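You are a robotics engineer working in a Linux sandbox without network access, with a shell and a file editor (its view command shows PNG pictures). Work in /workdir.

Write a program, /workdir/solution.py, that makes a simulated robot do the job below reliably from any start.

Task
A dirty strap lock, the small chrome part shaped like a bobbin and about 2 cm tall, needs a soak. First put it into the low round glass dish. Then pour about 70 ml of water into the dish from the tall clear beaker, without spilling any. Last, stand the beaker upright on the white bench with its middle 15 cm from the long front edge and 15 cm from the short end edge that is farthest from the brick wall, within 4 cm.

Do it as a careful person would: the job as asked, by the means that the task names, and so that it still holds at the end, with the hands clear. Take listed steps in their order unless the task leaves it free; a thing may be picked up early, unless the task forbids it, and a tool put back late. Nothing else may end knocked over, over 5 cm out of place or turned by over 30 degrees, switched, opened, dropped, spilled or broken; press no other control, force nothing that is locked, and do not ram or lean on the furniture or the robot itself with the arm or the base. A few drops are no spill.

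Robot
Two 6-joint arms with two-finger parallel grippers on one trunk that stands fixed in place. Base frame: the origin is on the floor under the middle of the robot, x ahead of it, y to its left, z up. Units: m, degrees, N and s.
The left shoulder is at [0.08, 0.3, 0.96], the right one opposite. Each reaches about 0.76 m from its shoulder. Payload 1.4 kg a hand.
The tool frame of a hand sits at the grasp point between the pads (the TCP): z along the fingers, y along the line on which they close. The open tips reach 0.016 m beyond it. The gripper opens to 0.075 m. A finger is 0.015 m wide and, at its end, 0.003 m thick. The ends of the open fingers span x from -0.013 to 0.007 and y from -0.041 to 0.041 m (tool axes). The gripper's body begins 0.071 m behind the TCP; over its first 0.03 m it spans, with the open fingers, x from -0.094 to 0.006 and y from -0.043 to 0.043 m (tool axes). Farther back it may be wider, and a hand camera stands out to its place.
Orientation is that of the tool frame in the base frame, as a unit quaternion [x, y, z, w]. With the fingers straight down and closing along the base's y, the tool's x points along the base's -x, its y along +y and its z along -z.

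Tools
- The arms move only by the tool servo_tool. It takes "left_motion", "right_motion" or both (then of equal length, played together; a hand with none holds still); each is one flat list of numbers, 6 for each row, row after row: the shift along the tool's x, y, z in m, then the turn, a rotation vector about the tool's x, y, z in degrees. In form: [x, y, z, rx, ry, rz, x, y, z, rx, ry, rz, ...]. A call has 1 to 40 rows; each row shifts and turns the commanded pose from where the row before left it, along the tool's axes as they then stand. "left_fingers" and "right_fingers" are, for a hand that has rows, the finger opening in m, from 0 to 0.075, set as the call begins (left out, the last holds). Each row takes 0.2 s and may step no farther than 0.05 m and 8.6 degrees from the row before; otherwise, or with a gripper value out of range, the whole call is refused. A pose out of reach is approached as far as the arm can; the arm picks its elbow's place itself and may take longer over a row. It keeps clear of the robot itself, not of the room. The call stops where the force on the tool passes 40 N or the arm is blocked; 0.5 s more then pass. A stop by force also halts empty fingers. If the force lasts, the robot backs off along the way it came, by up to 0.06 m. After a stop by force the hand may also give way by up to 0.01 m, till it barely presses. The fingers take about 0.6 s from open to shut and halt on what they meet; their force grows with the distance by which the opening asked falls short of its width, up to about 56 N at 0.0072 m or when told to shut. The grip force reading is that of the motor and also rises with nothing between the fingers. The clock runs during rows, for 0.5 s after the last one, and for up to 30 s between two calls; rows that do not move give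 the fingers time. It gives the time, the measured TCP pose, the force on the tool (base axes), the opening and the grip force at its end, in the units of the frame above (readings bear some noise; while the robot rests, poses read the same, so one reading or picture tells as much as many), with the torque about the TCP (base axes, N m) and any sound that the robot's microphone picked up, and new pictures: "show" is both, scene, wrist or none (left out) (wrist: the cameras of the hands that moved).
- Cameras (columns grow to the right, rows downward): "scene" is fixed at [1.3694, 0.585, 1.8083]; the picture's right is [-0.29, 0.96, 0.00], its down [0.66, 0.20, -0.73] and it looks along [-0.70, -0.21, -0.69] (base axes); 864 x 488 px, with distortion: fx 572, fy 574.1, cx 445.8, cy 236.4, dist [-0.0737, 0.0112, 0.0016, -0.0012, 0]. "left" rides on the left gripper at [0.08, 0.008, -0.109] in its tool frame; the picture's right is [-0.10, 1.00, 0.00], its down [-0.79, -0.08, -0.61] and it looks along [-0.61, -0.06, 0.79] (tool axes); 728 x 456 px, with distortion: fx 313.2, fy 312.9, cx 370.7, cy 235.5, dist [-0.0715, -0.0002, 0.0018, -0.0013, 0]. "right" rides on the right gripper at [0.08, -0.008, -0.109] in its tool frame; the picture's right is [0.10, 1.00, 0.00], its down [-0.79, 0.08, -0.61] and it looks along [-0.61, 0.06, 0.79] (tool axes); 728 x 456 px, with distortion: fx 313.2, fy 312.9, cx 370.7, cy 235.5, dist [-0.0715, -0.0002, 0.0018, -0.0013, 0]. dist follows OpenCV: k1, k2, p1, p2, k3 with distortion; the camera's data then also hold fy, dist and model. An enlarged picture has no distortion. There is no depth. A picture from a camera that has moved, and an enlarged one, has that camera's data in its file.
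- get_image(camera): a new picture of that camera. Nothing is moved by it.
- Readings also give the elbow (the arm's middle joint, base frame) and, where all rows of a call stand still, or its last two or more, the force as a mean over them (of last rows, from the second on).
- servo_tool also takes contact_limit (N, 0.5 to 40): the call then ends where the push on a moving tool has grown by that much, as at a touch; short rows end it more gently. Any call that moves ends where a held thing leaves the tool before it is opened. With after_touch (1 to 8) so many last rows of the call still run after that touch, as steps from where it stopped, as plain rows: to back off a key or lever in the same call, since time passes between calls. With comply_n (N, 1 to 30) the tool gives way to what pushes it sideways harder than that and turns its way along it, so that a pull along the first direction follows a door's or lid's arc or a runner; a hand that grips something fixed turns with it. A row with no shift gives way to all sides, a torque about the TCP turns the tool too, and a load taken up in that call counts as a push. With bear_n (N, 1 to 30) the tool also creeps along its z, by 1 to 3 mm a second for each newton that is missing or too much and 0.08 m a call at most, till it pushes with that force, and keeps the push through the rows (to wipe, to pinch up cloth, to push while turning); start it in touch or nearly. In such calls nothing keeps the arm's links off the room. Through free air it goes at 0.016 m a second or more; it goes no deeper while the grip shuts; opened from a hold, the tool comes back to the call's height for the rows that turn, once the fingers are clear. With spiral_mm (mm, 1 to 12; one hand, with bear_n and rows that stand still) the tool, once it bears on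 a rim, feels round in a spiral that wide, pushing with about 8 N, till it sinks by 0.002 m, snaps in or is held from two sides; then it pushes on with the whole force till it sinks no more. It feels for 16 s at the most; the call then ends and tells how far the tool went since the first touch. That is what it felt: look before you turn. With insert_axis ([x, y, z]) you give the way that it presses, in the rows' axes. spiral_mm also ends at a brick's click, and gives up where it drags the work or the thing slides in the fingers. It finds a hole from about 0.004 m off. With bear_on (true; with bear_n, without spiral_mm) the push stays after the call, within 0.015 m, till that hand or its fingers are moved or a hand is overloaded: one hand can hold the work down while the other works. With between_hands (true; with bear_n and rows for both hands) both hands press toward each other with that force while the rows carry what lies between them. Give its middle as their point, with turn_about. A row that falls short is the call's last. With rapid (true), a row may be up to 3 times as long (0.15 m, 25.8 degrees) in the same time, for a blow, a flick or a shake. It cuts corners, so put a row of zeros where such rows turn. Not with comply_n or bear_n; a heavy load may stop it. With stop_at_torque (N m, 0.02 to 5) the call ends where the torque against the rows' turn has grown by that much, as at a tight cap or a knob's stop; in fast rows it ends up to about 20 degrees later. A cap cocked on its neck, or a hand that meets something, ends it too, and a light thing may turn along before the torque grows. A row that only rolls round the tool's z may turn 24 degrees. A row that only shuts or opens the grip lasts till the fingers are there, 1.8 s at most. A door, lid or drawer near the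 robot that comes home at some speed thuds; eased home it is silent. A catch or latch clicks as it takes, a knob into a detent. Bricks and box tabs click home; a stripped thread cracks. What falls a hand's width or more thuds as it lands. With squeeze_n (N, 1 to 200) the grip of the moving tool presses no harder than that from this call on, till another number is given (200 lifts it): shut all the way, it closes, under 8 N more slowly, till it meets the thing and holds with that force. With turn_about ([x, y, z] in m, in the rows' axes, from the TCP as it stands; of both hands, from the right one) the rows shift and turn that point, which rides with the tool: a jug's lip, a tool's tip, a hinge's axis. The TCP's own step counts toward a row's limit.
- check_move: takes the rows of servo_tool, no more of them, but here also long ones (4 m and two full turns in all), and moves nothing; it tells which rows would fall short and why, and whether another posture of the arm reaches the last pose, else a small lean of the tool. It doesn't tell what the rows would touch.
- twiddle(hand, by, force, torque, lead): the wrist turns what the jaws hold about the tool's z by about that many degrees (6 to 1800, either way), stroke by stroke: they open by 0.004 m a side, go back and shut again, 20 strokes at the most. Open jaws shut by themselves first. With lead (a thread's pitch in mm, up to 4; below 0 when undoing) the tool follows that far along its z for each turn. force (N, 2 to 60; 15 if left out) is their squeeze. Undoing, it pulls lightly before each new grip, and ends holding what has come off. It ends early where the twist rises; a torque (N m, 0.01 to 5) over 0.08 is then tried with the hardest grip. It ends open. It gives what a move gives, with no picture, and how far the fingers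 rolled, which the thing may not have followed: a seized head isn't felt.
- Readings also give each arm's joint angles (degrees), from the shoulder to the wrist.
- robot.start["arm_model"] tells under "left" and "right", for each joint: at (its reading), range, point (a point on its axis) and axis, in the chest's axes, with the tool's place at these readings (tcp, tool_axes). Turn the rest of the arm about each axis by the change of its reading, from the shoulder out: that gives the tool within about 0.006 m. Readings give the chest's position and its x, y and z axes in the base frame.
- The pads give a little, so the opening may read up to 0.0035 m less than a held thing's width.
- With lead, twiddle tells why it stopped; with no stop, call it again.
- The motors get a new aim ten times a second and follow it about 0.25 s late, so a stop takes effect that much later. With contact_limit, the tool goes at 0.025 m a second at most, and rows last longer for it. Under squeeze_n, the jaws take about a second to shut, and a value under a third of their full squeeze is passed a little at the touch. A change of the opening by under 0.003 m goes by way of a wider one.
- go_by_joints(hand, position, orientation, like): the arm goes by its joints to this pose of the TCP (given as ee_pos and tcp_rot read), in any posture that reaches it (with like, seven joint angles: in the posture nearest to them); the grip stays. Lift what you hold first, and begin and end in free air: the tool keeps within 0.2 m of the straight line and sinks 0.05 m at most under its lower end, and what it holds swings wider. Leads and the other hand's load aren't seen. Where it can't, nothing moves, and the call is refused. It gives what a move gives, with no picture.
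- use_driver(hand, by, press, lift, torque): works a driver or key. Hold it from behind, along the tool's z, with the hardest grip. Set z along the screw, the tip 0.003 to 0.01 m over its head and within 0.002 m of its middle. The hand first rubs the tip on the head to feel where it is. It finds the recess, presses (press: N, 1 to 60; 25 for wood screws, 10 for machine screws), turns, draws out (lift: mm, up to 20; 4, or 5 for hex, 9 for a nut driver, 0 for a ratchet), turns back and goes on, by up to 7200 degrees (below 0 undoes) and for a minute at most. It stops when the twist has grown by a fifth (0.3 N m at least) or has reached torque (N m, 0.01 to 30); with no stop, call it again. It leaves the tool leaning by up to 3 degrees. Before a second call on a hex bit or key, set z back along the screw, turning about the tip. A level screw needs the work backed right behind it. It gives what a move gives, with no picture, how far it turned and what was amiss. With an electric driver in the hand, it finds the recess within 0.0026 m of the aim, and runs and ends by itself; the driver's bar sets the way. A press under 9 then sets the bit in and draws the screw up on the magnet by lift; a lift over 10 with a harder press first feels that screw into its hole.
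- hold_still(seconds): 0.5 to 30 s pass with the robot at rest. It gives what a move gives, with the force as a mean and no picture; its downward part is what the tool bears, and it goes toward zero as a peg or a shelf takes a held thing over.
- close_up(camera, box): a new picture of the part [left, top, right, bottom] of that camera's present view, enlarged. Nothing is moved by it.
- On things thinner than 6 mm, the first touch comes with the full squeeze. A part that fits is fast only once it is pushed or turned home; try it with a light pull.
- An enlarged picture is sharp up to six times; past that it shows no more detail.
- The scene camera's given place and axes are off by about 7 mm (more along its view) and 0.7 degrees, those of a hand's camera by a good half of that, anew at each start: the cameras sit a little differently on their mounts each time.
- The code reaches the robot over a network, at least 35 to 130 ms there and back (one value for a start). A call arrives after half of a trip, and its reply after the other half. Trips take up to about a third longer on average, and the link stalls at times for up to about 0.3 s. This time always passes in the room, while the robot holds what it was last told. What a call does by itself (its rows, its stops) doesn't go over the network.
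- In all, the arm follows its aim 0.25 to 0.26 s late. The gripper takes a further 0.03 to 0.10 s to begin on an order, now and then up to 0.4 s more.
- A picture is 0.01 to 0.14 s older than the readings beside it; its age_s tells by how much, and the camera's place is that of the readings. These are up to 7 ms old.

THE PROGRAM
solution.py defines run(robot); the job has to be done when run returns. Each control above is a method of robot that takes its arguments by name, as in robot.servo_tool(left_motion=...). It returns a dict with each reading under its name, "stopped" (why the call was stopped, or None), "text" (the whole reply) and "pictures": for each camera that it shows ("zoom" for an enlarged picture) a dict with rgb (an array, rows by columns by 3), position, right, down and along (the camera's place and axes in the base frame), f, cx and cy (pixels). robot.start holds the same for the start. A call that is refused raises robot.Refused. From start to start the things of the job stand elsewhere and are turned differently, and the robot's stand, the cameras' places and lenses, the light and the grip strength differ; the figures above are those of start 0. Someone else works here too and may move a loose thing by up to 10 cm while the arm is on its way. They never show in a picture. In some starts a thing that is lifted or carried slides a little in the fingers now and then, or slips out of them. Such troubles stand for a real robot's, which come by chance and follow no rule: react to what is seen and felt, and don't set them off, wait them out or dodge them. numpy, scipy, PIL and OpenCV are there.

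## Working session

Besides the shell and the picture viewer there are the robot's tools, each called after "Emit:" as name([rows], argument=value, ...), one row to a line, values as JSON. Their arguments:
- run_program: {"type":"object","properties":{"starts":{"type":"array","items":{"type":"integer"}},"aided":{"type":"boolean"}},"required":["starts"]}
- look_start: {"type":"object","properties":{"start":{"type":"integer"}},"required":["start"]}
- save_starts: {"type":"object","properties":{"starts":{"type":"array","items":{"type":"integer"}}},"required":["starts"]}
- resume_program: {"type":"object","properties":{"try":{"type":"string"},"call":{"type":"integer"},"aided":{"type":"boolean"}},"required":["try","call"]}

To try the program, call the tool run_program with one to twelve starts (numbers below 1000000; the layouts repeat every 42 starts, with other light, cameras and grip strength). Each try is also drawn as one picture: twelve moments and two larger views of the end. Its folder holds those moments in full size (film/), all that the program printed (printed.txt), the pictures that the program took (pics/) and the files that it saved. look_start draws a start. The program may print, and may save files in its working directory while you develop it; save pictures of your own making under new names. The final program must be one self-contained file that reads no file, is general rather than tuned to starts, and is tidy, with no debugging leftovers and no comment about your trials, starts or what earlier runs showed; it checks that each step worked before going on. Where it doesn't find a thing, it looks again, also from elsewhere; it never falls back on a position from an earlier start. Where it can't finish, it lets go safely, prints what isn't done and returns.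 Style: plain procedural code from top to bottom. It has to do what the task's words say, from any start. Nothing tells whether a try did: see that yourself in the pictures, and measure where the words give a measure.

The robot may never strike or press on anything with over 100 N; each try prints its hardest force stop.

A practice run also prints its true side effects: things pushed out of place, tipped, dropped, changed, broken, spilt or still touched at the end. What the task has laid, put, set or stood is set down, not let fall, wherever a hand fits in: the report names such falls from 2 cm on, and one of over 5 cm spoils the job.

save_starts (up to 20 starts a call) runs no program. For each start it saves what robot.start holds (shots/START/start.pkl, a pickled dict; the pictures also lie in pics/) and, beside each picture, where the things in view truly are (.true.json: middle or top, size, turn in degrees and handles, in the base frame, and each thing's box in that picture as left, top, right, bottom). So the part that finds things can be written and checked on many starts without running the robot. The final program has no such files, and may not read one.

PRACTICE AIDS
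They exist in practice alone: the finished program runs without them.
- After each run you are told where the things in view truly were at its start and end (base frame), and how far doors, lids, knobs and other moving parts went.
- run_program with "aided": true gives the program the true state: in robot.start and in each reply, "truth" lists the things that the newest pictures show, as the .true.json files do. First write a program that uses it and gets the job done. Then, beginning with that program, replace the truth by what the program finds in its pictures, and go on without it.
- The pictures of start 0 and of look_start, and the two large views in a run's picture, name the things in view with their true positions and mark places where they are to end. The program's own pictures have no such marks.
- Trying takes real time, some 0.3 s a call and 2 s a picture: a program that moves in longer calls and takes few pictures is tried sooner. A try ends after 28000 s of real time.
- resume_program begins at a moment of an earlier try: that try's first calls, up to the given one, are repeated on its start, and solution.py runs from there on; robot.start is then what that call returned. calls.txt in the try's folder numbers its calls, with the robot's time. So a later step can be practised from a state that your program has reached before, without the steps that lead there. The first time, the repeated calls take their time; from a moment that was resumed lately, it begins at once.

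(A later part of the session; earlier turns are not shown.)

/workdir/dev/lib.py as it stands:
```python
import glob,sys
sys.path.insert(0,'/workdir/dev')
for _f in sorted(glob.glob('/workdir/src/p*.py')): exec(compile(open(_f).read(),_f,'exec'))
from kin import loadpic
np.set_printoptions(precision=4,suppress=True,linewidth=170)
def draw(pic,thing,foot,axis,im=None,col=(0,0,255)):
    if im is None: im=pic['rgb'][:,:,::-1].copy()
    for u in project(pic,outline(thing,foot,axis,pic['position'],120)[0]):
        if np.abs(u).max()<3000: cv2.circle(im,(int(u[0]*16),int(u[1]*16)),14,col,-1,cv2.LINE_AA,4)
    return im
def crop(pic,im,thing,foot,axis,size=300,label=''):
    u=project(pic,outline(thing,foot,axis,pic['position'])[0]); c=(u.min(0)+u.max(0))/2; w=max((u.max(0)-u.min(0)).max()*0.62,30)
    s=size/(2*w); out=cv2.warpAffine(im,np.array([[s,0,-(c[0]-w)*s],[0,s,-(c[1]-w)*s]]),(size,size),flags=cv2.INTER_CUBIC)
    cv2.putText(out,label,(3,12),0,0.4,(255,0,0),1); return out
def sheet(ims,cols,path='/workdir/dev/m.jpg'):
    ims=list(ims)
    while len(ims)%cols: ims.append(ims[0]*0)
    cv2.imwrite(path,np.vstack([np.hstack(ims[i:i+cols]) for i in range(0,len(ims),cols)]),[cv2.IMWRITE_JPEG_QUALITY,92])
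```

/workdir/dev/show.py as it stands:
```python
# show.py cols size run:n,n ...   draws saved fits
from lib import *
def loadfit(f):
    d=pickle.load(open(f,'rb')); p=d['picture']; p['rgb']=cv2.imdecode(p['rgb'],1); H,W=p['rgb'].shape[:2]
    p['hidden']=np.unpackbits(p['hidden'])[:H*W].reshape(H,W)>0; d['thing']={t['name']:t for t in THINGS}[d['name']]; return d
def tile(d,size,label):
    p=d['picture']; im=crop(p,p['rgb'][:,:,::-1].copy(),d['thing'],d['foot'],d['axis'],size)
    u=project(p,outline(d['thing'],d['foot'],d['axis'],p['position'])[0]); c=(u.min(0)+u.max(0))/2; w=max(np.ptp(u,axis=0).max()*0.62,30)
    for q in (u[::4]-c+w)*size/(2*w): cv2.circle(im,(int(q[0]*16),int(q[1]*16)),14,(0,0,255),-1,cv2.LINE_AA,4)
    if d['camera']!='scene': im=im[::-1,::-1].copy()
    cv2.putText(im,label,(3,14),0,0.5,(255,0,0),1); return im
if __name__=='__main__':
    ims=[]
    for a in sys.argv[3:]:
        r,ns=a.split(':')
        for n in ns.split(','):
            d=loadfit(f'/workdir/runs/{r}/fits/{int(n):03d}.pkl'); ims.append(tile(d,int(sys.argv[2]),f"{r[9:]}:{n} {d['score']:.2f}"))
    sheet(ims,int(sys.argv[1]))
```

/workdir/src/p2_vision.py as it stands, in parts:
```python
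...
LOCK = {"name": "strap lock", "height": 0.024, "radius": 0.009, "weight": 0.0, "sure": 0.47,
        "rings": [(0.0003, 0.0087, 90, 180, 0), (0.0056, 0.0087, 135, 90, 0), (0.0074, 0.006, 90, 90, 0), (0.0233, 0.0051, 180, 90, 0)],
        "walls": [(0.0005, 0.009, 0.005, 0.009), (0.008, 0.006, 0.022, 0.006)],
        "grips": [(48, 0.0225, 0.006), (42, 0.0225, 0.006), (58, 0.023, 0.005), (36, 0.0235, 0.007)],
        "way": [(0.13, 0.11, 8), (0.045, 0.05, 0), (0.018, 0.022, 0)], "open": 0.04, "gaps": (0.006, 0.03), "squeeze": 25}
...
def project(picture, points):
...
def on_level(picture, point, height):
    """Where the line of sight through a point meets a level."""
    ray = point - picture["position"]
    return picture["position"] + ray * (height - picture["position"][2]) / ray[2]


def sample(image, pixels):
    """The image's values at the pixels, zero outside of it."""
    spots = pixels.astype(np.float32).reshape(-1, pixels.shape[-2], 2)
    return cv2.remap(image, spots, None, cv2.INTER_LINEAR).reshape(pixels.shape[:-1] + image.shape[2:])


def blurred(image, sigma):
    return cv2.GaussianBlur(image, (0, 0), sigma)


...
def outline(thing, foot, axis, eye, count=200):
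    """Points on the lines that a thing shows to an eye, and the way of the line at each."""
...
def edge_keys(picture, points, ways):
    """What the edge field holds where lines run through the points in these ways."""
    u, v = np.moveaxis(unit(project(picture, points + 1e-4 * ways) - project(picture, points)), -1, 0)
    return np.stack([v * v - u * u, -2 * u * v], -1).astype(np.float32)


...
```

Emit:
run_program(starts=[4,12,9], aided=true)

```text
start 4: the program crashed; ended at 285 s after 219 calls; force stops 0; side effects: water jug tipped; water jug is still touched; picture: runs/024_start4/film.png
truly, at the start (base frame, m): chrome strap lock middle [0.594, 0.227, 0.952], turned -79.0 degrees; glass cleaning dish middle [0.443, 0.118, 0.958], turned -82.0 degrees; beaker of water middle [0.493, 0.364, 0.995], turned -111.0 degrees; bench front strip top [0.515, 0.33, 0.94], turned 0.0 degrees; open-ended spanner middle [0.715, -0.229, 0.941], turned 5.0 degrees; dusting brush middle [0.67, -0.08, 0.948], turned 90.0 degrees
truly, at the end (base frame, m): chrome strap lock middle [0.446, 0.12, 0.956], turned -98.0 degrees; glass cleaning dish middle [0.443, 0.118, 0.958], turned -82.0 degrees; beaker of water middle [0.446, 0.178, 1.021], turned -177.0 degrees; bench front strip top [0.515, 0.33, 0.94], turned 0.0 degrees; dusting brush middle [0.67, -0.08, 0.948], turned 90.0 degrees; sponge middle [0.77, 0.02, 0.956]; guitar lead middle [0.8, 0.332, 0.959]
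truly, parts that move: amplifier power key slides from 0 (shut) to 2 (open) mm: -0 at the start, -0 to -0 on the way, -0 at the end
The beaker holds 182 ml
64.0 read 63.6 seen 63.9 true 63 geo 47 | 0.0s 12.0(0.19) 0.0s 19.0(0.16) 0.0s 27.5(0.12) 0.0s 39.0(0.35)
64.5 read 64.2 seen 64.4 true 64 geo 51 | 0.0s 39.5(0.33) 0.0s 40.0(0.33) 0.0s 40.0(0.33) 0.0s 40.5(0.33)
65.0 read 64.6 seen 64.6 true 64 geo 52 | 0.0s 40.0(0.34) 0.0s 40.0(0.32) 0.0s 40.0(0.34) 0.0s 40.5(0.34)
65.5 read 65.0 seen 65.4 true 65 geo 58 | 0.0s 40.0(0.33) 0.0s 40.0(0.32) 0.0s 41.0(0.33) 0.0s 41.0(0.34)
66.0 read 65.6 seen 66.3 true 65 geo 65 | 0.0s 44.5(0.33) 0.0s 51.0(0.34) 0.0s 57.0(0.39) 0.0s 61.0(0.38)
66.5 read 66.2 seen 66.6 true 66 geo 67 | 0.0s 61.5(0.40) 0.0s 62.0(0.39) 0.0s 62.0(0.40) 0.0s 61.5(0.39)
67.0 read 66.5 seen 66.7 true 66 geo 68 | 0.0s 61.5(0.40) 0.0s 62.0(0.39) 0.0s 62.0(0.39) 0.0s 61.5(0.40)
67.5 read 67.0 seen 67.2 true 67 geo 72 | 0.0s 62.0(0.41) 0.0s 65.5(0.41) 0.0s 66.5(0.40) 0.0s 66.5(0.40)
68.0 read 67.7 seen 67.5 true 68 geo 73 | 0.0s 66.0(0.39) 0.0s 71.5(0.42) 0.0s 72.0(0.41) 0.0s 71.5(0.42)
68.5 read 68.3 seen 67.9 true 68 geo 77 | 0.0s 72.0(0.41) 0.0s 75.5(0.41) 0.0s 77.0(0.39) 0.0s 76.5(0.39)
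69.0 read 68.7 seen 0.0 true 69 geo -184 | 0.0s 77.0(0.40) 0.0s 77.0(0.39) 0.0s 77.0(0.40) 0.0s 77.5(0.39)
69.5 read 68.9 seen 0.0 true 69 geo -184 | 0.0s 77.0(0.42) 0.0s 81.5(0.39) 0.0s 82.5(0.40) 0.0s 85.0(0.41)
70.0 read 69.9 seen 0.0 true 70 geo -184 | 0.0s 85.0(0.41) 0.0s 86.0(0.42) 0.0s 86.5(0.43) 0.0s 86.0(0.43)
{'name': 'beaker of water', 'centre': [0.446, 0.178, 1.021], 'size': [0.072, 0.07, 0.11], 'yaw': -177.0, 'tilt': 70, 'foot_top_z': [0.963, 1.079]}
t 275.1 cpu 35
Traceback (most recent call last):
  File "solution.py", line 1308, in run
    persist(world, handle, *steps[name])
    ~~~~~~~^^^^^^^^^^^^^^^^^^^^^^^^^^^^^
  File "solution.py", line 1274, in persist
    return action(world, *details)
  File "solution.py", line 1258, in handle
    ending(world, arm)
    ~~~~~~^^^^^^^^^^^^
  File "solution.py", line 1193, in pour
    pour_once(world, arm, ways, cameras, leeway)
    ~~~~~~~~~^^^^^^^^^^^^^^^^^^^^^^^^^^^^^^^^^^^
  File "solution.py", line 1376, in pour_once
    raise KeyError("end of experiment")
KeyError: 'end of experiment'

start 12: the program crashed; ended at 278 s after 217 calls; force stops 0; side effects: water jug tipped; water jug is still touched; picture: runs/024_start12/film.png
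truly, at the start (base frame, m): chrome strap lock middle [0.514, 0.168, 0.952], turned -142.0 degrees; glass cleaning dish middle [0.608, 0.033, 0.958], turned 154.0 degrees; beaker of water middle [0.559, 0.391, 0.995], turned 3.0 degrees; open-ended spanner middle [0.765, -0.179, 0.941], turned 5.0 degrees; dusting brush middle [0.72, -0.03, 0.948], turned 90.0 degrees
truly, at the end (base frame, m): chrome strap lock middle [0.612, 0.03, 0.956], turned -150.0 degrees; glass cleaning dish middle [0.608, 0.033, 0.958], turned 154.0 degrees; beaker of water middle [0.627, 0.091, 1.029], turned -34.0 degrees; bench front strip top [0.565, 0.38, 0.94], turned 0.0 degrees; dusting brush middle [0.72, -0.03, 0.948], turned 90.0 degrees; sponge middle [0.82, 0.07, 0.956]; open-ended spanner middle [0.765, -0.179, 0.941], turned 5.0 degrees; guitar lead middle [0.85, 0.382, 0.959]; tremolo spring middle [1.01, -0.03, 0.944], turned 60.0 degrees; sanding block middle [1.03, 0.06, 0.955], turned 30.0 degrees; tremolo spring middle [1.028, -0.045, 0.944], turned 75.0 degrees
The beaker holds 180 ml
64.0 read 63.3 seen 64.4 true 64 geo 50 | 0.0s 12.5(0.08) 0.0s 17.5(0.10) 0.0s 28.0(0.42) 0.0s 36.0(0.47)
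64.5 read 64.2 seen 64.4 true 64 geo 50 | 0.0s 37.5(0.47) 0.0s 41.0(0.50) 0.0s 45.0(0.47) 0.0s 47.5(0.49)
65.0 read 64.6 seen 66.2 true 65 geo 63 | 0.0s 47.5(0.48) 0.0s 48.0(0.48) 0.0s 48.0(0.48) 0.0s 47.5(0.48)
65.5 read 65.0 seen 67.0 true 65 geo 69 | 0.0s 48.0(0.48) 0.0s 47.5(0.49) 0.0s 48.5(0.49) 0.0s 48.5(0.50)
66.0 read 65.6 seen 67.4 true 65 geo 72 | 0.0s 48.5(0.48) 0.0s 48.5(0.50) 0.0s 49.0(0.50) 0.0s 48.5(0.50)
66.5 read 65.9 seen 67.7 true 66 geo 74 | 0.0s 49.5(0.51) 0.0s 52.5(0.48) 0.0s 55.5(0.52) 0.0s 56.0(0.50)
67.0 read 66.4 seen 68.9 true 66 geo 83 | 0.0s 55.5(0.50) 0.0s 58.5(0.50) 0.0s 59.0(0.51) 0.0s 59.0(0.49)
67.5 read 67.1 seen 70.2 true 67 geo 92 | 0.0s 59.5(0.50) 0.0s 61.5(0.47) 0.0s 62.5(0.47) 0.0s 63.0(0.45)
68.0 read 67.5 seen 69.8 true 67 geo 89 | 0.0s 63.0(0.46) 0.0s 68.0(0.47) 0.0s 68.5(0.45) 0.0s 68.0(0.45)
68.5 read 68.1 seen 0.0 true 68 geo -185 | 0.0s 68.5(0.47) 0.0s 69.0(0.47) 0.0s 74.5(0.47) 0.0s 77.5(0.46)
69.0 read 68.4 seen 0.0 true 68 geo -185 | 0.0s 77.5(0.47) 0.0s 80.0(0.45) 0.0s 81.5(0.49) 0.0s 82.0(0.49)
69.5 read 69.1 seen 0.0 true 69 geo -185 | 0.0s 82.0(0.48) 0.0s 82.0(0.49) 0.0s 82.0(0.47) 0.0s 82.5(0.49)
70.0 read 69.8 seen 0.0 true 70 geo -185 | 0.0s 82.0(0.49) 0.0s 83.0(0.47) 0.0s 83.0(0.48) 0.0s 82.5(0.47)
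{'name': 'beaker of water', 'centre': [0.627, 0.091, 1.029], 'size': [0.072, 0.07, 0.11], 'yaw': -34.0, 'tilt': 70, 'foot_top_z': [0.963, 1.095]}
t 268.4 cpu 37
Traceback (most recent call last):
  File "solution.py", line 1308, in run
    persist(world, handle, *steps[name])
    ~~~~~~~^^^^^^^^^^^^^^^^^^^^^^^^^^^^^
  File "solution.py", line 1274, in persist
    return action(world, *details)
  File "solution.py", line 1258, in handle
    ending(world, arm)
    ~~~~~~^^^^^^^^^^^^
  File "solution.py", line 1193, in pour
    pour_once(world, arm, ways, cameras, leeway)
    ~~~~~~~~~^^^^^^^^^^^^^^^^^^^^^^^^^^^^^^^^^^^
  File "solution.py", line 1376, in pour_once
    raise KeyError("end of experiment")
KeyError: 'end of experiment'

start 9: the program crashed; ended at 275 s after 208 calls; force stops 0; side effects: water jug tipped; water jug is still touched; picture: runs/024_start9/film.png
truly, at the start (base frame, m): chrome strap lock middle [0.528, 0.015, 0.952], turned 19.0 degrees; glass cleaning dish middle [0.623, -0.108, 0.958], turned 143.0 degrees; beaker of water middle [0.66, 0.01, 0.995], turned -179.0 degrees; bench front strip top [0.615, 0.08, 0.94], turned 0.0 degrees
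truly, at the end (base frame, m): chrome strap lock middle [0.626, -0.108, 0.956], turned 2.0 degrees; glass cleaning dish middle [0.623, -0.108, 0.958], turned 143.0 degrees; beaker of water middle [0.636, -0.157, 1.032], turned -156.0 degrees; bench front strip top [0.615, 0.08, 0.94], turned 0.0 degrees; dusting brush middle [0.77, -0.33, 0.948], turned 90.0 degrees; sponge middle [0.87, -0.23, 0.956]; guitar lead middle [0.9, 0.082, 0.959]; open-ended spanner middle [0.815, -0.479, 0.941], turned 5.0 degrees
truly, parts that move: amplifier power key slides from 0 (shut) to 2 (open) mm: -0 at the start, -0 to -0 on the way, -0 at the end
The beaker holds 182 ml
64.0 read 63.6 seen 63.3 true 63 geo 42 | 0.0s 19.5(0.25) 0.0s 21.5(0.27) 0.0s 31.0(0.59) 0.0s 32.5(0.58)
64.5 read 64.2 seen 63.9 true 64 geo 47 | 0.0s 33.5(0.51) 0.0s 35.5(0.50) 0.0s 36.5(0.52) 0.0s 36.5(0.52)
65.0 read 64.9 seen 64.8 true 65 geo 54 | 0.0s 38.0(0.53) 0.0s 41.5(0.53) 0.0s 46.0(0.50) 0.0s 47.5(0.50)
65.5 read 65.4 seen 65.0 true 65 geo 55 | 0.0s 47.5(0.48) 0.0s 49.0(0.48) 0.0s 49.5(0.47) 0.0s 49.5(0.47)
66.0 read 65.6 seen 65.5 true 65 geo 59 | 0.0s 49.5(0.47) 0.0s 49.5(0.47) 0.0s 49.5(0.46) 0.0s 49.5(0.46)
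66.5 read 66.6 seen 0.0 true 66 geo -184 | 0.0s 50.0(0.47) 0.0s 55.0(0.42) 0.0s 57.0(0.44) 0.0s 57.0(0.45)
67.0 read 67.1 seen 0.0 true 67 geo -184 | 0.0s 58.0(0.43) 0.0s 60.5(0.51) 0.0s 64.0(0.47) 0.0s 64.0(0.49)
67.5 read 67.4 seen 0.0 true 67 geo -184 | 0.0s 64.0(0.49) 0.0s 64.5(0.50) 0.0s 64.5(0.49) 0.0s 65.0(0.50)
68.0 read 67.9 seen 0.0 true 68 geo -184 | 0.0s 65.0(0.50) 0.0s 66.5(0.49) 0.0s 69.0(0.50) 0.0s 69.0(0.51)
68.5 read 68.4 seen 0.0 true 68 geo -184 | 0.0s 69.0(0.50) 0.0s 73.5(0.50) 0.0s 75.5(0.49) 0.0s 75.0(0.49)
69.0 read 69.0 seen 0.0 true 69 geo -184 | 0.0s 75.5(0.50) 0.0s 78.5(0.47) 0.0s 79.5(0.49) 0.0s 79.5(0.48)
69.5 read 69.6 seen 0.0 true 69 geo -184 | 0.0s 79.5(0.49) 0.0s 79.5(0.49) 0.0s 79.5(0.48) 0.0s 79.5(0.48)
70.0 read 70.3 seen 0.0 true 70 geo -184 | 0.0s 80.0(0.50) 0.0s 83.0(0.49) 0.0s 84.0(0.49) 0.0s 84.0(0.49)
{'name': 'beaker of water', 'centre': [0.636, -0.157, 1.032], 'size': [0.072, 0.07, 0.11], 'yaw': -156.0, 'tilt': 70, 'foot_top_z': [0.976, 1.088]}
t 265.3 cpu 36
Traceback (most recent call last):
  File "solution.py", line 1308, in run
    persist(world, handle, *steps[name])
    ~~~~~~~^^^^^^^^^^^^^^^^^^^^^^^^^^^^^
  File "solution.py", line 1274, in persist
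    return action(world, *details)
  File "solution.py", line 1258, in handle
    ending(world, arm)
    ~~~~~~^^^^^^^^^^^^
  File "solution.py", line 1193, in pour
    pour_once(world, arm, ways, cameras, leeway)
    ~~~~~~~~~^^^^^^^^^^^^^^^^^^^^^^^^^^^^^^^^^^^
  File "solution.py", line 1376, in pour_once
    raise KeyError("end of experiment")
KeyError: 'end of experiment'
```

```bash
cd /workdir; grep "shift left\|choose\|pour\|TILT" runs/023_start20/log.txt | cut -c1-130 | head -20; for s in 8 33 2 26 0 9 6; do echo "== $s"; t0=$(grep -m1 TILT runs/023_start$s/log.txt | cut -d' ' -f1); t1=$(grep DISH runs/023_start$s/log.txt | tail -1 | cut -d' ' -f1); awk -v a=$t0 -v b=$t1 '$1>a && $1<=b' runs/023_start$s/trace.txt | sed 's/.*q=\[ *//' | awk '{printf "%s ", $3}'; echo; grep " pour\|choose beaker" runs/023_start$s/log.txt | cut -c1-80 | tr '\n' ';'; echo; done
```

```text
17.5   shift left [ -6.  -13.3  10. ] twist [-0.9  3.8  0.6]
40.4 choose strap lock 0.8 right [-6.   0.  22.5] 48 None
66.2 choose strap lock 0.4 right [-6.   0.  22.5] 48 None
85.6 choose beaker 10.2 left [-4.  0. 86.] 14 [57.9  1.8 94. ]
91.3   shift left [ 7.6  5.3 18.1] twist [-0.1  4.5 -0.5]
95.2   shift left [ 3.  15.5 22. ] twist [ 0.4  3.8 -2.4]
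98.6   shift left [ 2.  17.2 23.5] twist [ 0.4  3.7 -2.3]
105.8 choose beaker 6.9 left [-6.1 -0.7 85.4] 14 None
105.8 pour -53.79609500590079 -68.0
118.5   shift left [ 0.2  5.9 25.9] twist [ 0.7  3.4 -3.6]
118.5 TILT cmd 1.2 est 1.2 true 2 err [-0.4 -2.1  1. ] lag [-0.4  0.5  1.8]
125.4   shift left [ 1.9 -1.3 25.2] twist [ 0.7  3.8 -3.8]
125.4 TILT cmd 36.3 est 36.0 true 36 err [-0.3 -0.5  1.1] lag [-0.8 -0.8 -1. ]
132.4   shift left [ 7.5 -5.3 26.2] twist [ 0.7  4.1 -3.7]
132.4 TILT cmd 52.9 est 53.0 true 54 err [-0.6  0.2  0.9] lag [0.5 0.5 4.2]
139.9 choose beaker 7.7 left [-6.9 -0.5 86.2] 17 [58.2 -2.1 94. ]
163.8 choose beaker 4.5 right [-2.  0. 64.] 28 None
186.8 choose beaker 4.0 right [-3.5  0.2 60.7] 28 None
186.8 pour -21.803246275126014 -40.0
197.8   shift left [  2.4 -15.3   9.9] twist [-1.4  3.7 -1.7]
== 8
52. 51. 51. 49. 47. 48. 46. 47. 46. 48. 
130.9 choose beaker 14.4 left [-2.  0. 64.] 28 [56.8 16.2 94. ];151.5 choose beaker 13.7 left [-0.8 -0.2 64. ] 27 [56.8 16.2 94. ];171.1 choose beaker 10.4 right [-4.  0. 86.] 14 None;193.3 choose beaker 8.3 right [-5.9 -0.3 87. ] 14 None;193.3 pour 10.422998317653967 -68.0;290.6 choose beaker 0.2 right [-5.8 -0.8 86.7] 14 None;
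== 33
55. 55. 55. 55. 52. 50. 49. 54. 51. 51. 
84.6 choose beaker 12.7 right [-6.  0. 96.] 7 None;125.2 choose beaker 10.7 right [-4.3  0.2 99.1] 7 None;125.2 pour 33.494065798791326 68.0;221.2 choose beaker 0.2 right [ -2.5   0.3 100.1] 8 None;
== 2
44. 44. 44. 44. 40. 40. 40. 42. 42. 41. 40. 42. 41. 41. 
86.5 choose beaker 12.5 left [-4.  0. 86.] 14 None;140.8 choose beaker 11.5 left [-5.5 -0.2 84.5] 14 None;140.8 pour -11.0747910823724 68.0;228.3 choose beaker 3.5 left [-5.5  0.2 84.6] 14 [ 62.6 -11.8  94. ];246.8 choose beaker 0.1 right [-2.  0. 64.] 28 None;263.4 choose beaker 0.0 right [-1.2 -0.  64.8] 29 None;
== 26
36. 38. 38. 38. 36. 37. 42. 40. 40. 40. 36. 33. 35. 31. 
121.6 choose beaker 20.2 left [-6.  0. 96.] 7 None;145.6 choose beaker 16.7 left [-8.1 -0.4 94.6] 6 None;145.6 pour -34.854328682254746 -68.0;236.4 choose beaker 4.2 left [-9.8 -0.7 96.4] 7 [53.6  7.1 94. ];259.5 choose beaker 0.1 right [-2.  0. 64.] 28 None;276.2 choose beaker 0.0 right [-1.6  0.2 65.3] 28 None;
== 0
65. 65. 65. 65. 65. 66. 65. 66. 66. 66. 66. 67. 66. 66. 
90.3 choose beaker 8.7 left [-3.  0. 75.] 21 None;108.0 choose beaker 7.8 left [-4.4 -0.4 74.1] 20 None;108.0 pour -37.358684955053135 -68.0;194.8 choose beaker 4.8 left [-3.3 -0.2 75. ] 21 [ 58.7 -10.6  94. ];225.7 choose beaker 0.8 right [-2.  0. 64.] 28 None;242.4 choose beaker 1.9 right [-1.4 -0.  65.2] 28 None;
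== 9
52. 52. 51. 51. 51. 53. 54. 52. 53. 42. 42. 
86.7 choose beaker 6.6 right [-3.  0. 75.] 21 None;108.8 choose beaker 5.2 right [-1.7 -0.4 75. ] 21 None;108.8 pour 42.77456052509649 55.0;119.6 choose beaker 8.5 right [ -6.1  -0.3 103.2] 19 [54.9  2.5 94. ];137.8 choose beaker 4.9 right [-2.  0. 64.] 28 None;154.3 choose beaker 5.7 right [-1.8 -0.1 65.5] 28 None;154.3 pour 42.40821132809949 55.00000000000001;241.3 choose beaker 0.0 right [-1.2 -0.5 66.1] 32 None;
== 6
60. 59. 59. 59. 58. 59. 60. 60. 60. 59. 58. 58. 
87.8 choose beaker 6.0 left [-3.  0. 75.] 21 None;126.3 choose beaker 5.0 left [-1.7 -0.3 75.9] 20 None;126.3 pour -55.22673684292445 -55.0;209.7 choose beaker 0.3 left [-0.8 -0.2 76.7] 20 None;
```

View /workdir/runs/023_start20/film.png

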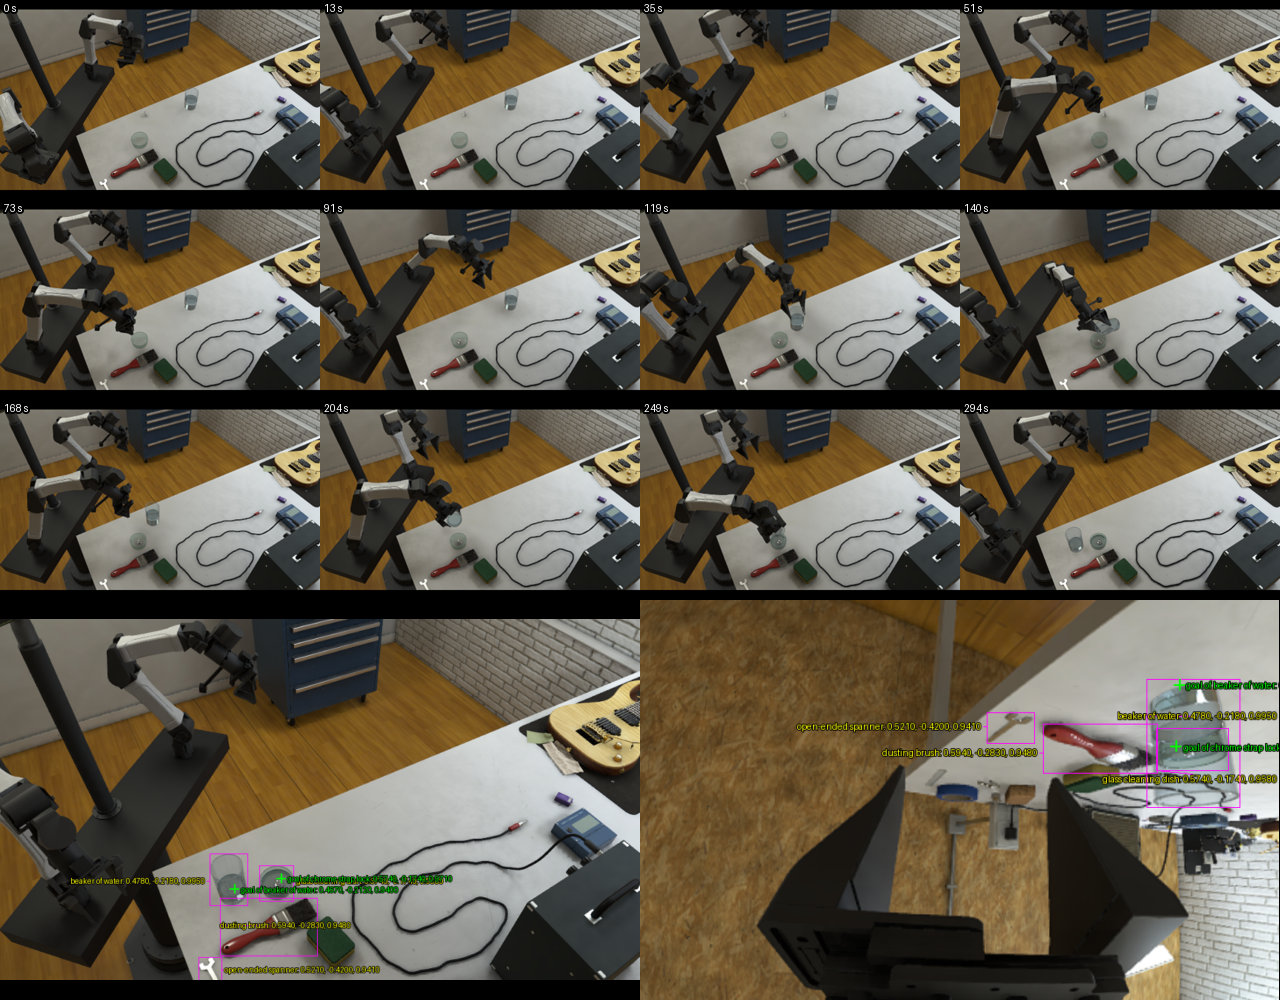

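```bash
cd /workdir; awk '$1>100 && $1<140' runs/023_start9/log.txt | cut -c1-130; awk '$1>100 && $1<134' runs/023_start9/trace.txt | cut -c1-130; for s in 11 26; do echo "== $s"; grep -B7 -A14 RETRY runs/023_start$s/log.txt | grep -v "route\|shift" | cut -c1-150; done; grep "choose" runs/020_start15/log.txt
```

```text
108.8 #26 right beaker 0.49/0.78 d [-1.5 -0.2 -0. ] lean 0.2
108.8   grip [-1.7 -0.4 75. ] [-0.2 -0.4  0. ]
108.8 choose beaker 5.2 right [-1.7 -0.4 75. ] 21 None
108.8 pour 42.77456052509649 55.0
108.8 #27 scene dish 0.74/1.00 d [-11.6  -4.9  17.6] lean 0.2
108.8 route right [0.2 0.4] 1.0 [[66, 1, 103], [55, -2, 103], [52, -10, 103], [53, -19, 103], [64, -22, 104]]
115.2 #28 right beaker 0.23/0.57 NO d [-10.9 -16.4  -7.3] lean 0.8
115.2 #29 right beaker 0.52/0.65 d [  3.7   2.2 -28.1] lean 0.8
115.2   grip [ -6.1  -0.3 103.2] [ 0.2 -1.4  0. ]
115.2 RETRY the beaker has slid in the fingers
119.6 #30 scene dish 0.75/0.68 d [-10.5  -4.5  16.1] lean 0.1
119.6 choose beaker 8.5 right [ -6.1  -0.3 103.2] 19 [54.9  2.5 94. ]
119.6 route right [4.4 0. ] 4.4 [[54, -5, 103], [54, -4, 104], [54, -4, 105], [54, -4, 105], [54, 2, 106]]
122.8 #31 right beaker 0.56/0.63 d [-0.1  0.1  0.2] lean 0.2
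122.8   grip [ -6.1  -0.5 103. ] [ 0.1 -0.   0. ]
122.8 #32 scene dish 0.76/1.00 d [-10.8  -4.4  16.1] lean 0.0
133.3 route right [0. 0.] 0.0 [[44, -5, 111], [40, -16, 110], [36, -26, 110], [32, -36, 110], [28, -45, 111]]
137.8 #33 scene beaker 0.78/1.00 d [-10.7  -4.7  17.5] lean 0.1
137.8 choose beaker 4.9 right [-2.  0. 64.] 28 None
137.8 route right [0. 0.] 0.0 [[28, -45, 111], [33, -34, 108], [37, -25, 107], [40, -14, 107], [44, -5, 107]]
102.0 right [ 659.6    7.4 1016.2] e=[-0.4 -2.1 -1.2] r=[-0.4  0.4 -0.3] gap=0.0748 g=0.1 q=[28. 48. 54. 11.  1. -1.]
102.7 right [ 662.1    7.4 1017.5] e=[ 2.1 -2.1  0.1] r=[-0.1 -0.  -0.4] gap=0.0748 g=0.1 q=[27. 48. 53. 10.  1. -1.]
103.5 right [ 660.5    9.8 1017.7] e=[0.5 0.3 0.3] r=[-0.1 -0.  -0.2] gap=0.0748 g=0.0 q=[28. 48. 53. 10.  1. -1.]
105.8 right [ 660.4   10.  1017.7] e=[0.4 0.5 0.3] r=[-0.2 -0.  -0.1] gap=0.0684 g=38.0 q=[28. 48. 53. 10.  1. -1.]
107.3 right [ 655.1    7.2 1028.8] e=[ 1.3  0.9 -6.6] r=[-0.4  0.3 -0.2] gap=0.0684 g=37.8 q=[28. 47. 53. 12.  1. -1.]
108.1 right [ 653.2    6.9 1039.3] e=[-0.6  0.6  3.9] r=[ 0.1 -0.3  0.2] gap=0.0684 g=38.0 q=[28. 46. 53. 13.  1. -1.]
108.8 right [ 653.7    6.8 1038.7] e=[-0.1  0.5  3.3] r=[-0.1 -0.3  0.1] gap=0.0684 g=37.5 q=[28. 46. 53. 13.  1. -1.]
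115.2 right [ 537.   -44.2 1045.4] e=[ 3.3  3.2 12.5] r=[ 1.6 -1.9  0.3] gap=0.07 g=37.4 q=[ 27.  14. 102.  -7.  -5.  -3.]
119.6 right [ 537.   -44.5 1045.2] e=[ 3.3  2.9 12.3] r=[ 1.6 -1.9  0.3] gap=0.07 g=37.5 q=[ 27.  14. 102.  -7.  -5.  -3.]
122.8 right [ 533.8   18.4 1064.8] e=[-0.7 -0.1  1.3] r=[ 0.1  0.3 -0.3] gap=0.07 g=37.5 q=[34. 20. 89.  1.  1. -1.]
125.5 right [ 537.1   20.9 1046.4] e=[-0.8  0.3  1.1] r=[-0.   0.2 -0.2] gap=0.07 g=36.5 q=[34. 21. 91. -2.  1. -1.]
126.2 right [ 537.3   21.7 1044.8] e=[-0.6  1.1  1.5] r=[ 0.3 -0.2 -0. ] gap=0.07 g=37.2 q=[34. 21. 92. -4.  1. -1.]
127.0 right [ 537.4   21.3 1044.3] e=[-0.5  0.7  3. ] r=[ 0.4 -0.3 -0.1] gap=0.07 g=36.7 q=[34. 21. 92. -4.  1. -1.]
129.4 right [ 537.7   20.9 1044.8] e=[-0.2  0.3  3.5] r=[ 0.5 -0.4 -0.2] gap=0.0748 g=0.1 q=[34. 21. 92. -4.  1. -1.]
133.3 right [ 429.5  -51.3 1108.8] e=[ 0.1 -0.2 -0.5] r=[-0.  -0.1 -0.1] gap=0.0748 g=0.1 q=[34.  9. 75. 49.  1. -1.]
== 11
49.0 #12 right strap lock 0.65/1.00 d [ 2.7 11.  -3. ] lean 1.0
49.0 #13 scene beaker 0.75/1.00 d [-4.   2.6  6.5] lean 0.4
49.0 #14 scene dish 0.77/1.00 d [ 0.8 -1.  -1.5] lean 0.4
49.0 #15 scene strap lock 0.68/1.00 d [  8.5  -9.  -16.9] lean 0.0
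53.1 #16 right strap lock 0.07/1.00 NO d [ 2.3 14.8  9.8] lean 2.6
53.1 RETRY the right hand doesn't see the strap lock where it was
63.1 #17 scene beaker 0.77/1.00 d [-3.   1.9  5. ] lean 0.4
63.1 #18 scene dish 0.79/1.00 d [ 0.7 -0.9 -1.4] lean 0.4
63.1 #19 scene strap lock 0.06/1.00 NO d [-36.8  -6.9  -9.2] lean 0.0
63.1 guesses strap lock [(0.52, [0.52, 0.14]), (0.37, [0.4, 0.49]), (0.34, [0.57, 0.2]), (0.25, [0.59, 0.23]), (0.25, [0.71, -0.4])]
63.1 #20 scene strap lock 0.70/1.00 d [  9.   -7.6 -18. ] lean 0.1
63.1 #21 scene beaker 0.77/1.00 d [-3.  2.  5.] lean 0.4
63.1 #22 scene dish 0.79/1.00 d [ 0.8 -1.  -1.5] lean 0.5
63.1 #23 scene strap lock 0.69/1.00 d [  9.7  -8.5 -19. ] lean 0.2
63.1 choose strap lock 1.1 right [-6.   0.  22.5] 42 None
72.5 #24 right strap lock 0.62/1.00 d [-4.1  9.   3.3] lean 1.3
72.5 #25 scene beaker 0.74/1.00 d [-5.4  3.4  8.4] lean 0.4
== 26
53.1 #13 left strap lock 0.77/1.00 d [ 8.2 -7.2  0.2] lean 1.1
53.1 #14 scene beaker 0.73/1.00 d [ 0.1 -5.2  8.3] lean 0.2
53.1 #15 scene dish 0.79/1.00 d [-0.2 -2.   3.8] lean 0.3
53.1 #16 scene strap lock 0.49/1.00 d [ 0.3 -2.1  4.6] lean 0.1
59.0 #17 left strap lock 0.08/1.00 NO d [ 0.5 14.2 22.9] lean 2.3
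59.0 RETRY the left hand doesn't see the strap lock where it was
69.6 #18 scene beaker 0.75/1.00 d [ 0.3 -3.7  5.8] lean 0.1
69.6 #19 scene dish 0.80/1.00 d [-0.2 -1.9  3.6] lean 0.3
69.6 #20 scene strap lock 0.03/1.00 NO d [-29.6  21.1  12.5] lean 0.0
69.6 guesses strap lock [(0.55, [0.76, -0.32]), (0.34, [0.52, -0.08]), (0.33, [0.76, 0.03]), (0.3, [0.64, 0.14]), (0.3, [0.77, -0.39])]
69.6 #21 scene strap lock 0.47/1.00 NO d [ 0.2 -3.6 10.6] lean 0.2
69.6 #22 scene strap lock 0.52/1.00 d [0.3 0.9 7.4] lean 0.3
69.6 #23 scene beaker 0.76/1.00 d [ 0.  -3.5  5.6] lean 0.1
69.6 #24 scene dish 0.80/1.00 d [-0.2 -1.9  3.7] lean 0.3
69.6 #25 scene strap lock 0.53/1.00 d [ 0.2 -1.6  3.7] lean 0.2
69.6 choose strap lock 5.7 left [-6.   0.  22.5] 48 None
79.7 #26 left strap lock 0.76/1.00 d [ 8.8 -8.7 -0.9] lean 1.6
41.2 choose strap lock 24.8 left [-6.   0.  22.5] 42 None
67.5 choose strap lock 0.4 left [-6.   0.  22.5] 42 None
88.3 choose beaker 5.8 left [-2.  0. 64.] 28 None
109.8 choose beaker 5.6 left [-1.4 -0.4 63.9] 27 None
196.2 choose beaker 3.7 left [-0.5 -0.5 64.7] 28 [52.7 -6.6 94. ]
223.3 choose beaker 0.1 right [-2.  0. 64.] 28 None
238.3 choose beaker 0.0 right [-3.6  0.  63. ] 27 None
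```

```bash
cd /workdir/dev; cat > t14.py <<'E'
from show import *
rows=[]; seen=set()
for f in sorted(glob.glob('/workdir/runs/019_*/fits/*.pkl')+glob.glob('/workdir/runs/02[03]_*/fits/*.pkl')):
    d=pickle.load(open(f,'rb'))
    if d['name']!='strap lock' or d['camera']!='scene' or d['score']<0.3: continue
    key=(f.split('/')[3],tuple((on_level(d['picture'],d['foot'],0.94)[:2]/0.03).round()),d['axis'][2]<0.5)
    if key in seen: continue
    seen.add(key); rows.append((d['score'],f))
rows.sort(); print(len(rows))
sheet([tile(loadfit(f),190,f"{f.split('/')[3][1:3]}/{f.split('/')[3][9:]}:{int(f[-7:-4])} {s:.2f}") for s,f in rows[:27]],9)
E
python t14.py
```

```text
67
```

View /workdir/dev/m.jpg

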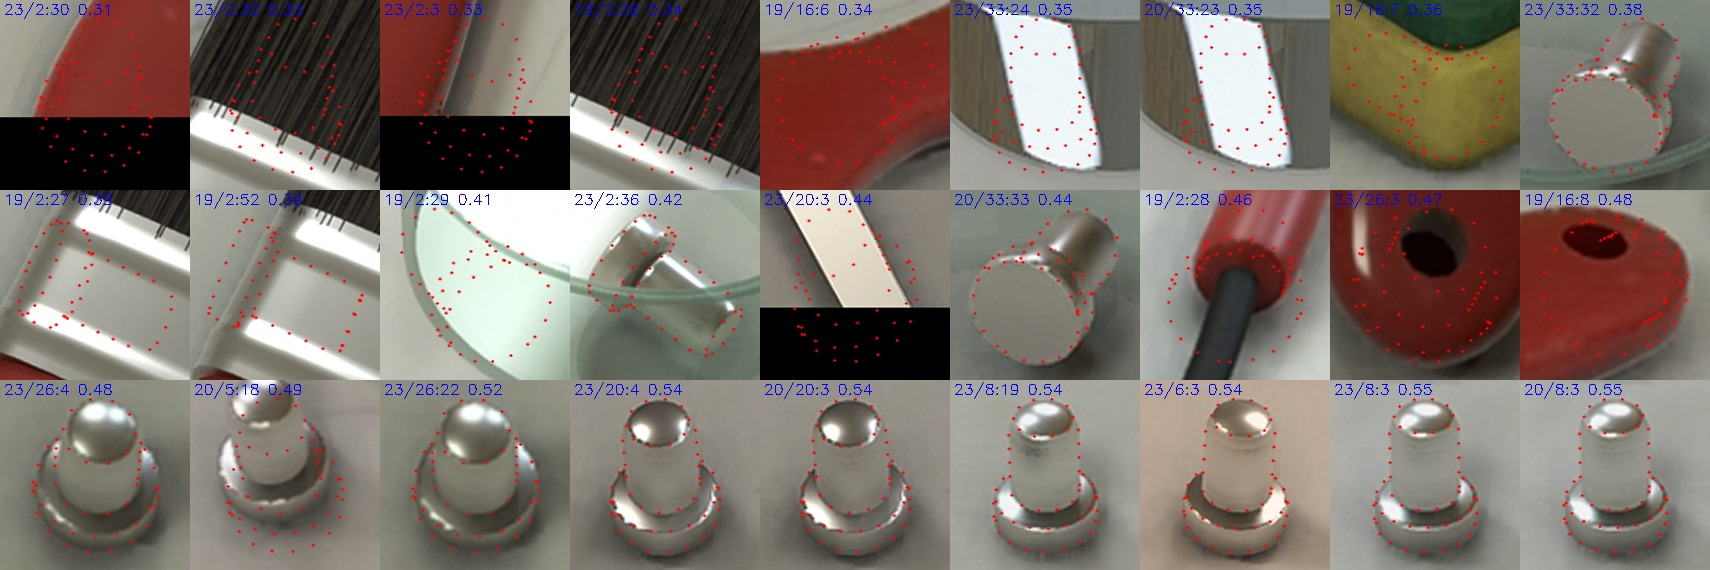

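```bash
cd /workdir/dev; cat >> t14.py <<'E'
def ef(picture,sigma,c,k):
    image = blurred(np.log(picture["rgb"].astype(np.float32) + 20), sigma)
    gx, gy = cv2.Sobel(image, -1, 1, 0, scale=1 / 8), cv2.Sobel(image, -1, 0, 1, scale=1 / 8)
    xx, yy, xy = (gx * gx).mean(2), (gy * gy).mean(2), (gx * gy).mean(2)
    slope = np.sqrt(xx + yy) + 1e-6
    return np.float32(np.dstack([xx - yy, 2 * xy]) / (slope * (slope + c + k * np.percentile(slope, 25)))[..., None])
np.set_printoptions(precision=2)
A=[]
for i,(s,f) in enumerate(rows):
    d=loadfit(f); p=d['picture']; pts,ways=outline(LOCK,d['foot'],d['axis'],p['position']); px=project(p,pts); keys=edge_keys(p,pts,ways); out=[]
    for a in ((1,.004,3),(1.5,.002,3),(1,.001,2),(2,.001,3)):
        v=(sample(blurred(ef(p,*a),.7),px)*keys).sum(-1); out.append(v.mean())
        if a[1]==.002: ch=np.sort([c.mean() for c in np.array_split(v,6)])
    inner=(px-px.mean(0))*0.6+px.mean(0); col=np.median(sample(p['rgb'],inner),0)
    out+= [ch[0],ch[:3].mean(),np.ptp(col)/col.max(),col.max()]; A.append(out)
    if i<24: print(i,f"{f.split('/')[3][9:]}:{int(f[-7:-4])}",'L' if d['axis'][2]<.5 else 'U',np.array(out))
A=np.array(A[24:]); print(A.min(0),A.max(0))
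E
python t14.py
```

```text
67
0 2:30 U [  0.18   0.21   0.21   0.22   0.04   0.1    0.7  129.  ]
1 2:32 U [ 0.33  0.32  0.36  0.3   0.07  0.16  0.17 41.  ]
2 2:3 U [ 0.2   0.23  0.24  0.26 -0.04  0.05  0.18 71.  ]
3 2:26 U [ 0.34  0.37  0.37  0.35  0.04  0.21  0.19 37.  ]
4 16:6 L [  0.35   0.38   0.38   0.39   0.15   0.24   0.78 120.  ]
5 33:24 U [  0.35   0.39   0.38   0.41   0.08   0.17   0.04 248.  ]
6 33:23 U [  0.35   0.39   0.39   0.41   0.08   0.18   0.04 248.  ]
7 16:7 L [  0.36   0.39   0.4    0.39   0.07   0.17   0.56 127.  ]
8 33:32 L [  0.39   0.42   0.43   0.4    0.09   0.22   0.11 133.  ]
9 2:27 L [  0.41   0.44   0.47   0.46   0.06   0.26   0.05 179.  ]
10 2:52 L [  0.4    0.44   0.46   0.45  -0.13   0.14   0.09 149.  ]
11 2:29 L [  0.41   0.47   0.47   0.49   0.32   0.37   0.08 248.  ]
12 2:36 L [  0.43   0.43   0.47   0.4    0.27   0.33   0.14 125.  ]
13 20:3 U [  0.27   0.31   0.31   0.33   0.02   0.11   0.15 155.  ]
14 33:33 L [  0.45   0.47   0.5    0.45   0.14   0.28   0.11 128.  ]
15 2:28 L [ 0.47  0.51  0.52  0.54  0.34  0.38  0.66 80.5 ]
16 26:3 U [ 0.47  0.55  0.52  0.59  0.43  0.45  0.76 86.  ]
17 16:8 L [  0.52   0.55   0.56   0.55   0.36   0.39   0.71 120.  ]
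18 26:4 U [  0.48   0.46   0.52   0.4    0.05   0.28   0.12 109.  ]
19 5:18 U [  0.49   0.55   0.55   0.57   0.35   0.44   0.12 105.  ]
20 26:22 U [  0.52   0.48   0.56   0.42   0.24   0.38   0.13 109.  ]
21 20:4 U [  0.57   0.56   0.61   0.51   0.34   0.5    0.11 124.  ]
22 20:3 U [  0.57   0.56   0.61   0.51   0.34   0.5    0.12 125.  ]
23 8:19 U [  0.55   0.51   0.59   0.45   0.27   0.39   0.09 133.  ]
[  0.55   0.49   0.59   0.41   0.1    0.38   0.05 102.  ] [  0.76   0.78   0.8    0.76   0.67   0.69   0.22 159.  ]
```

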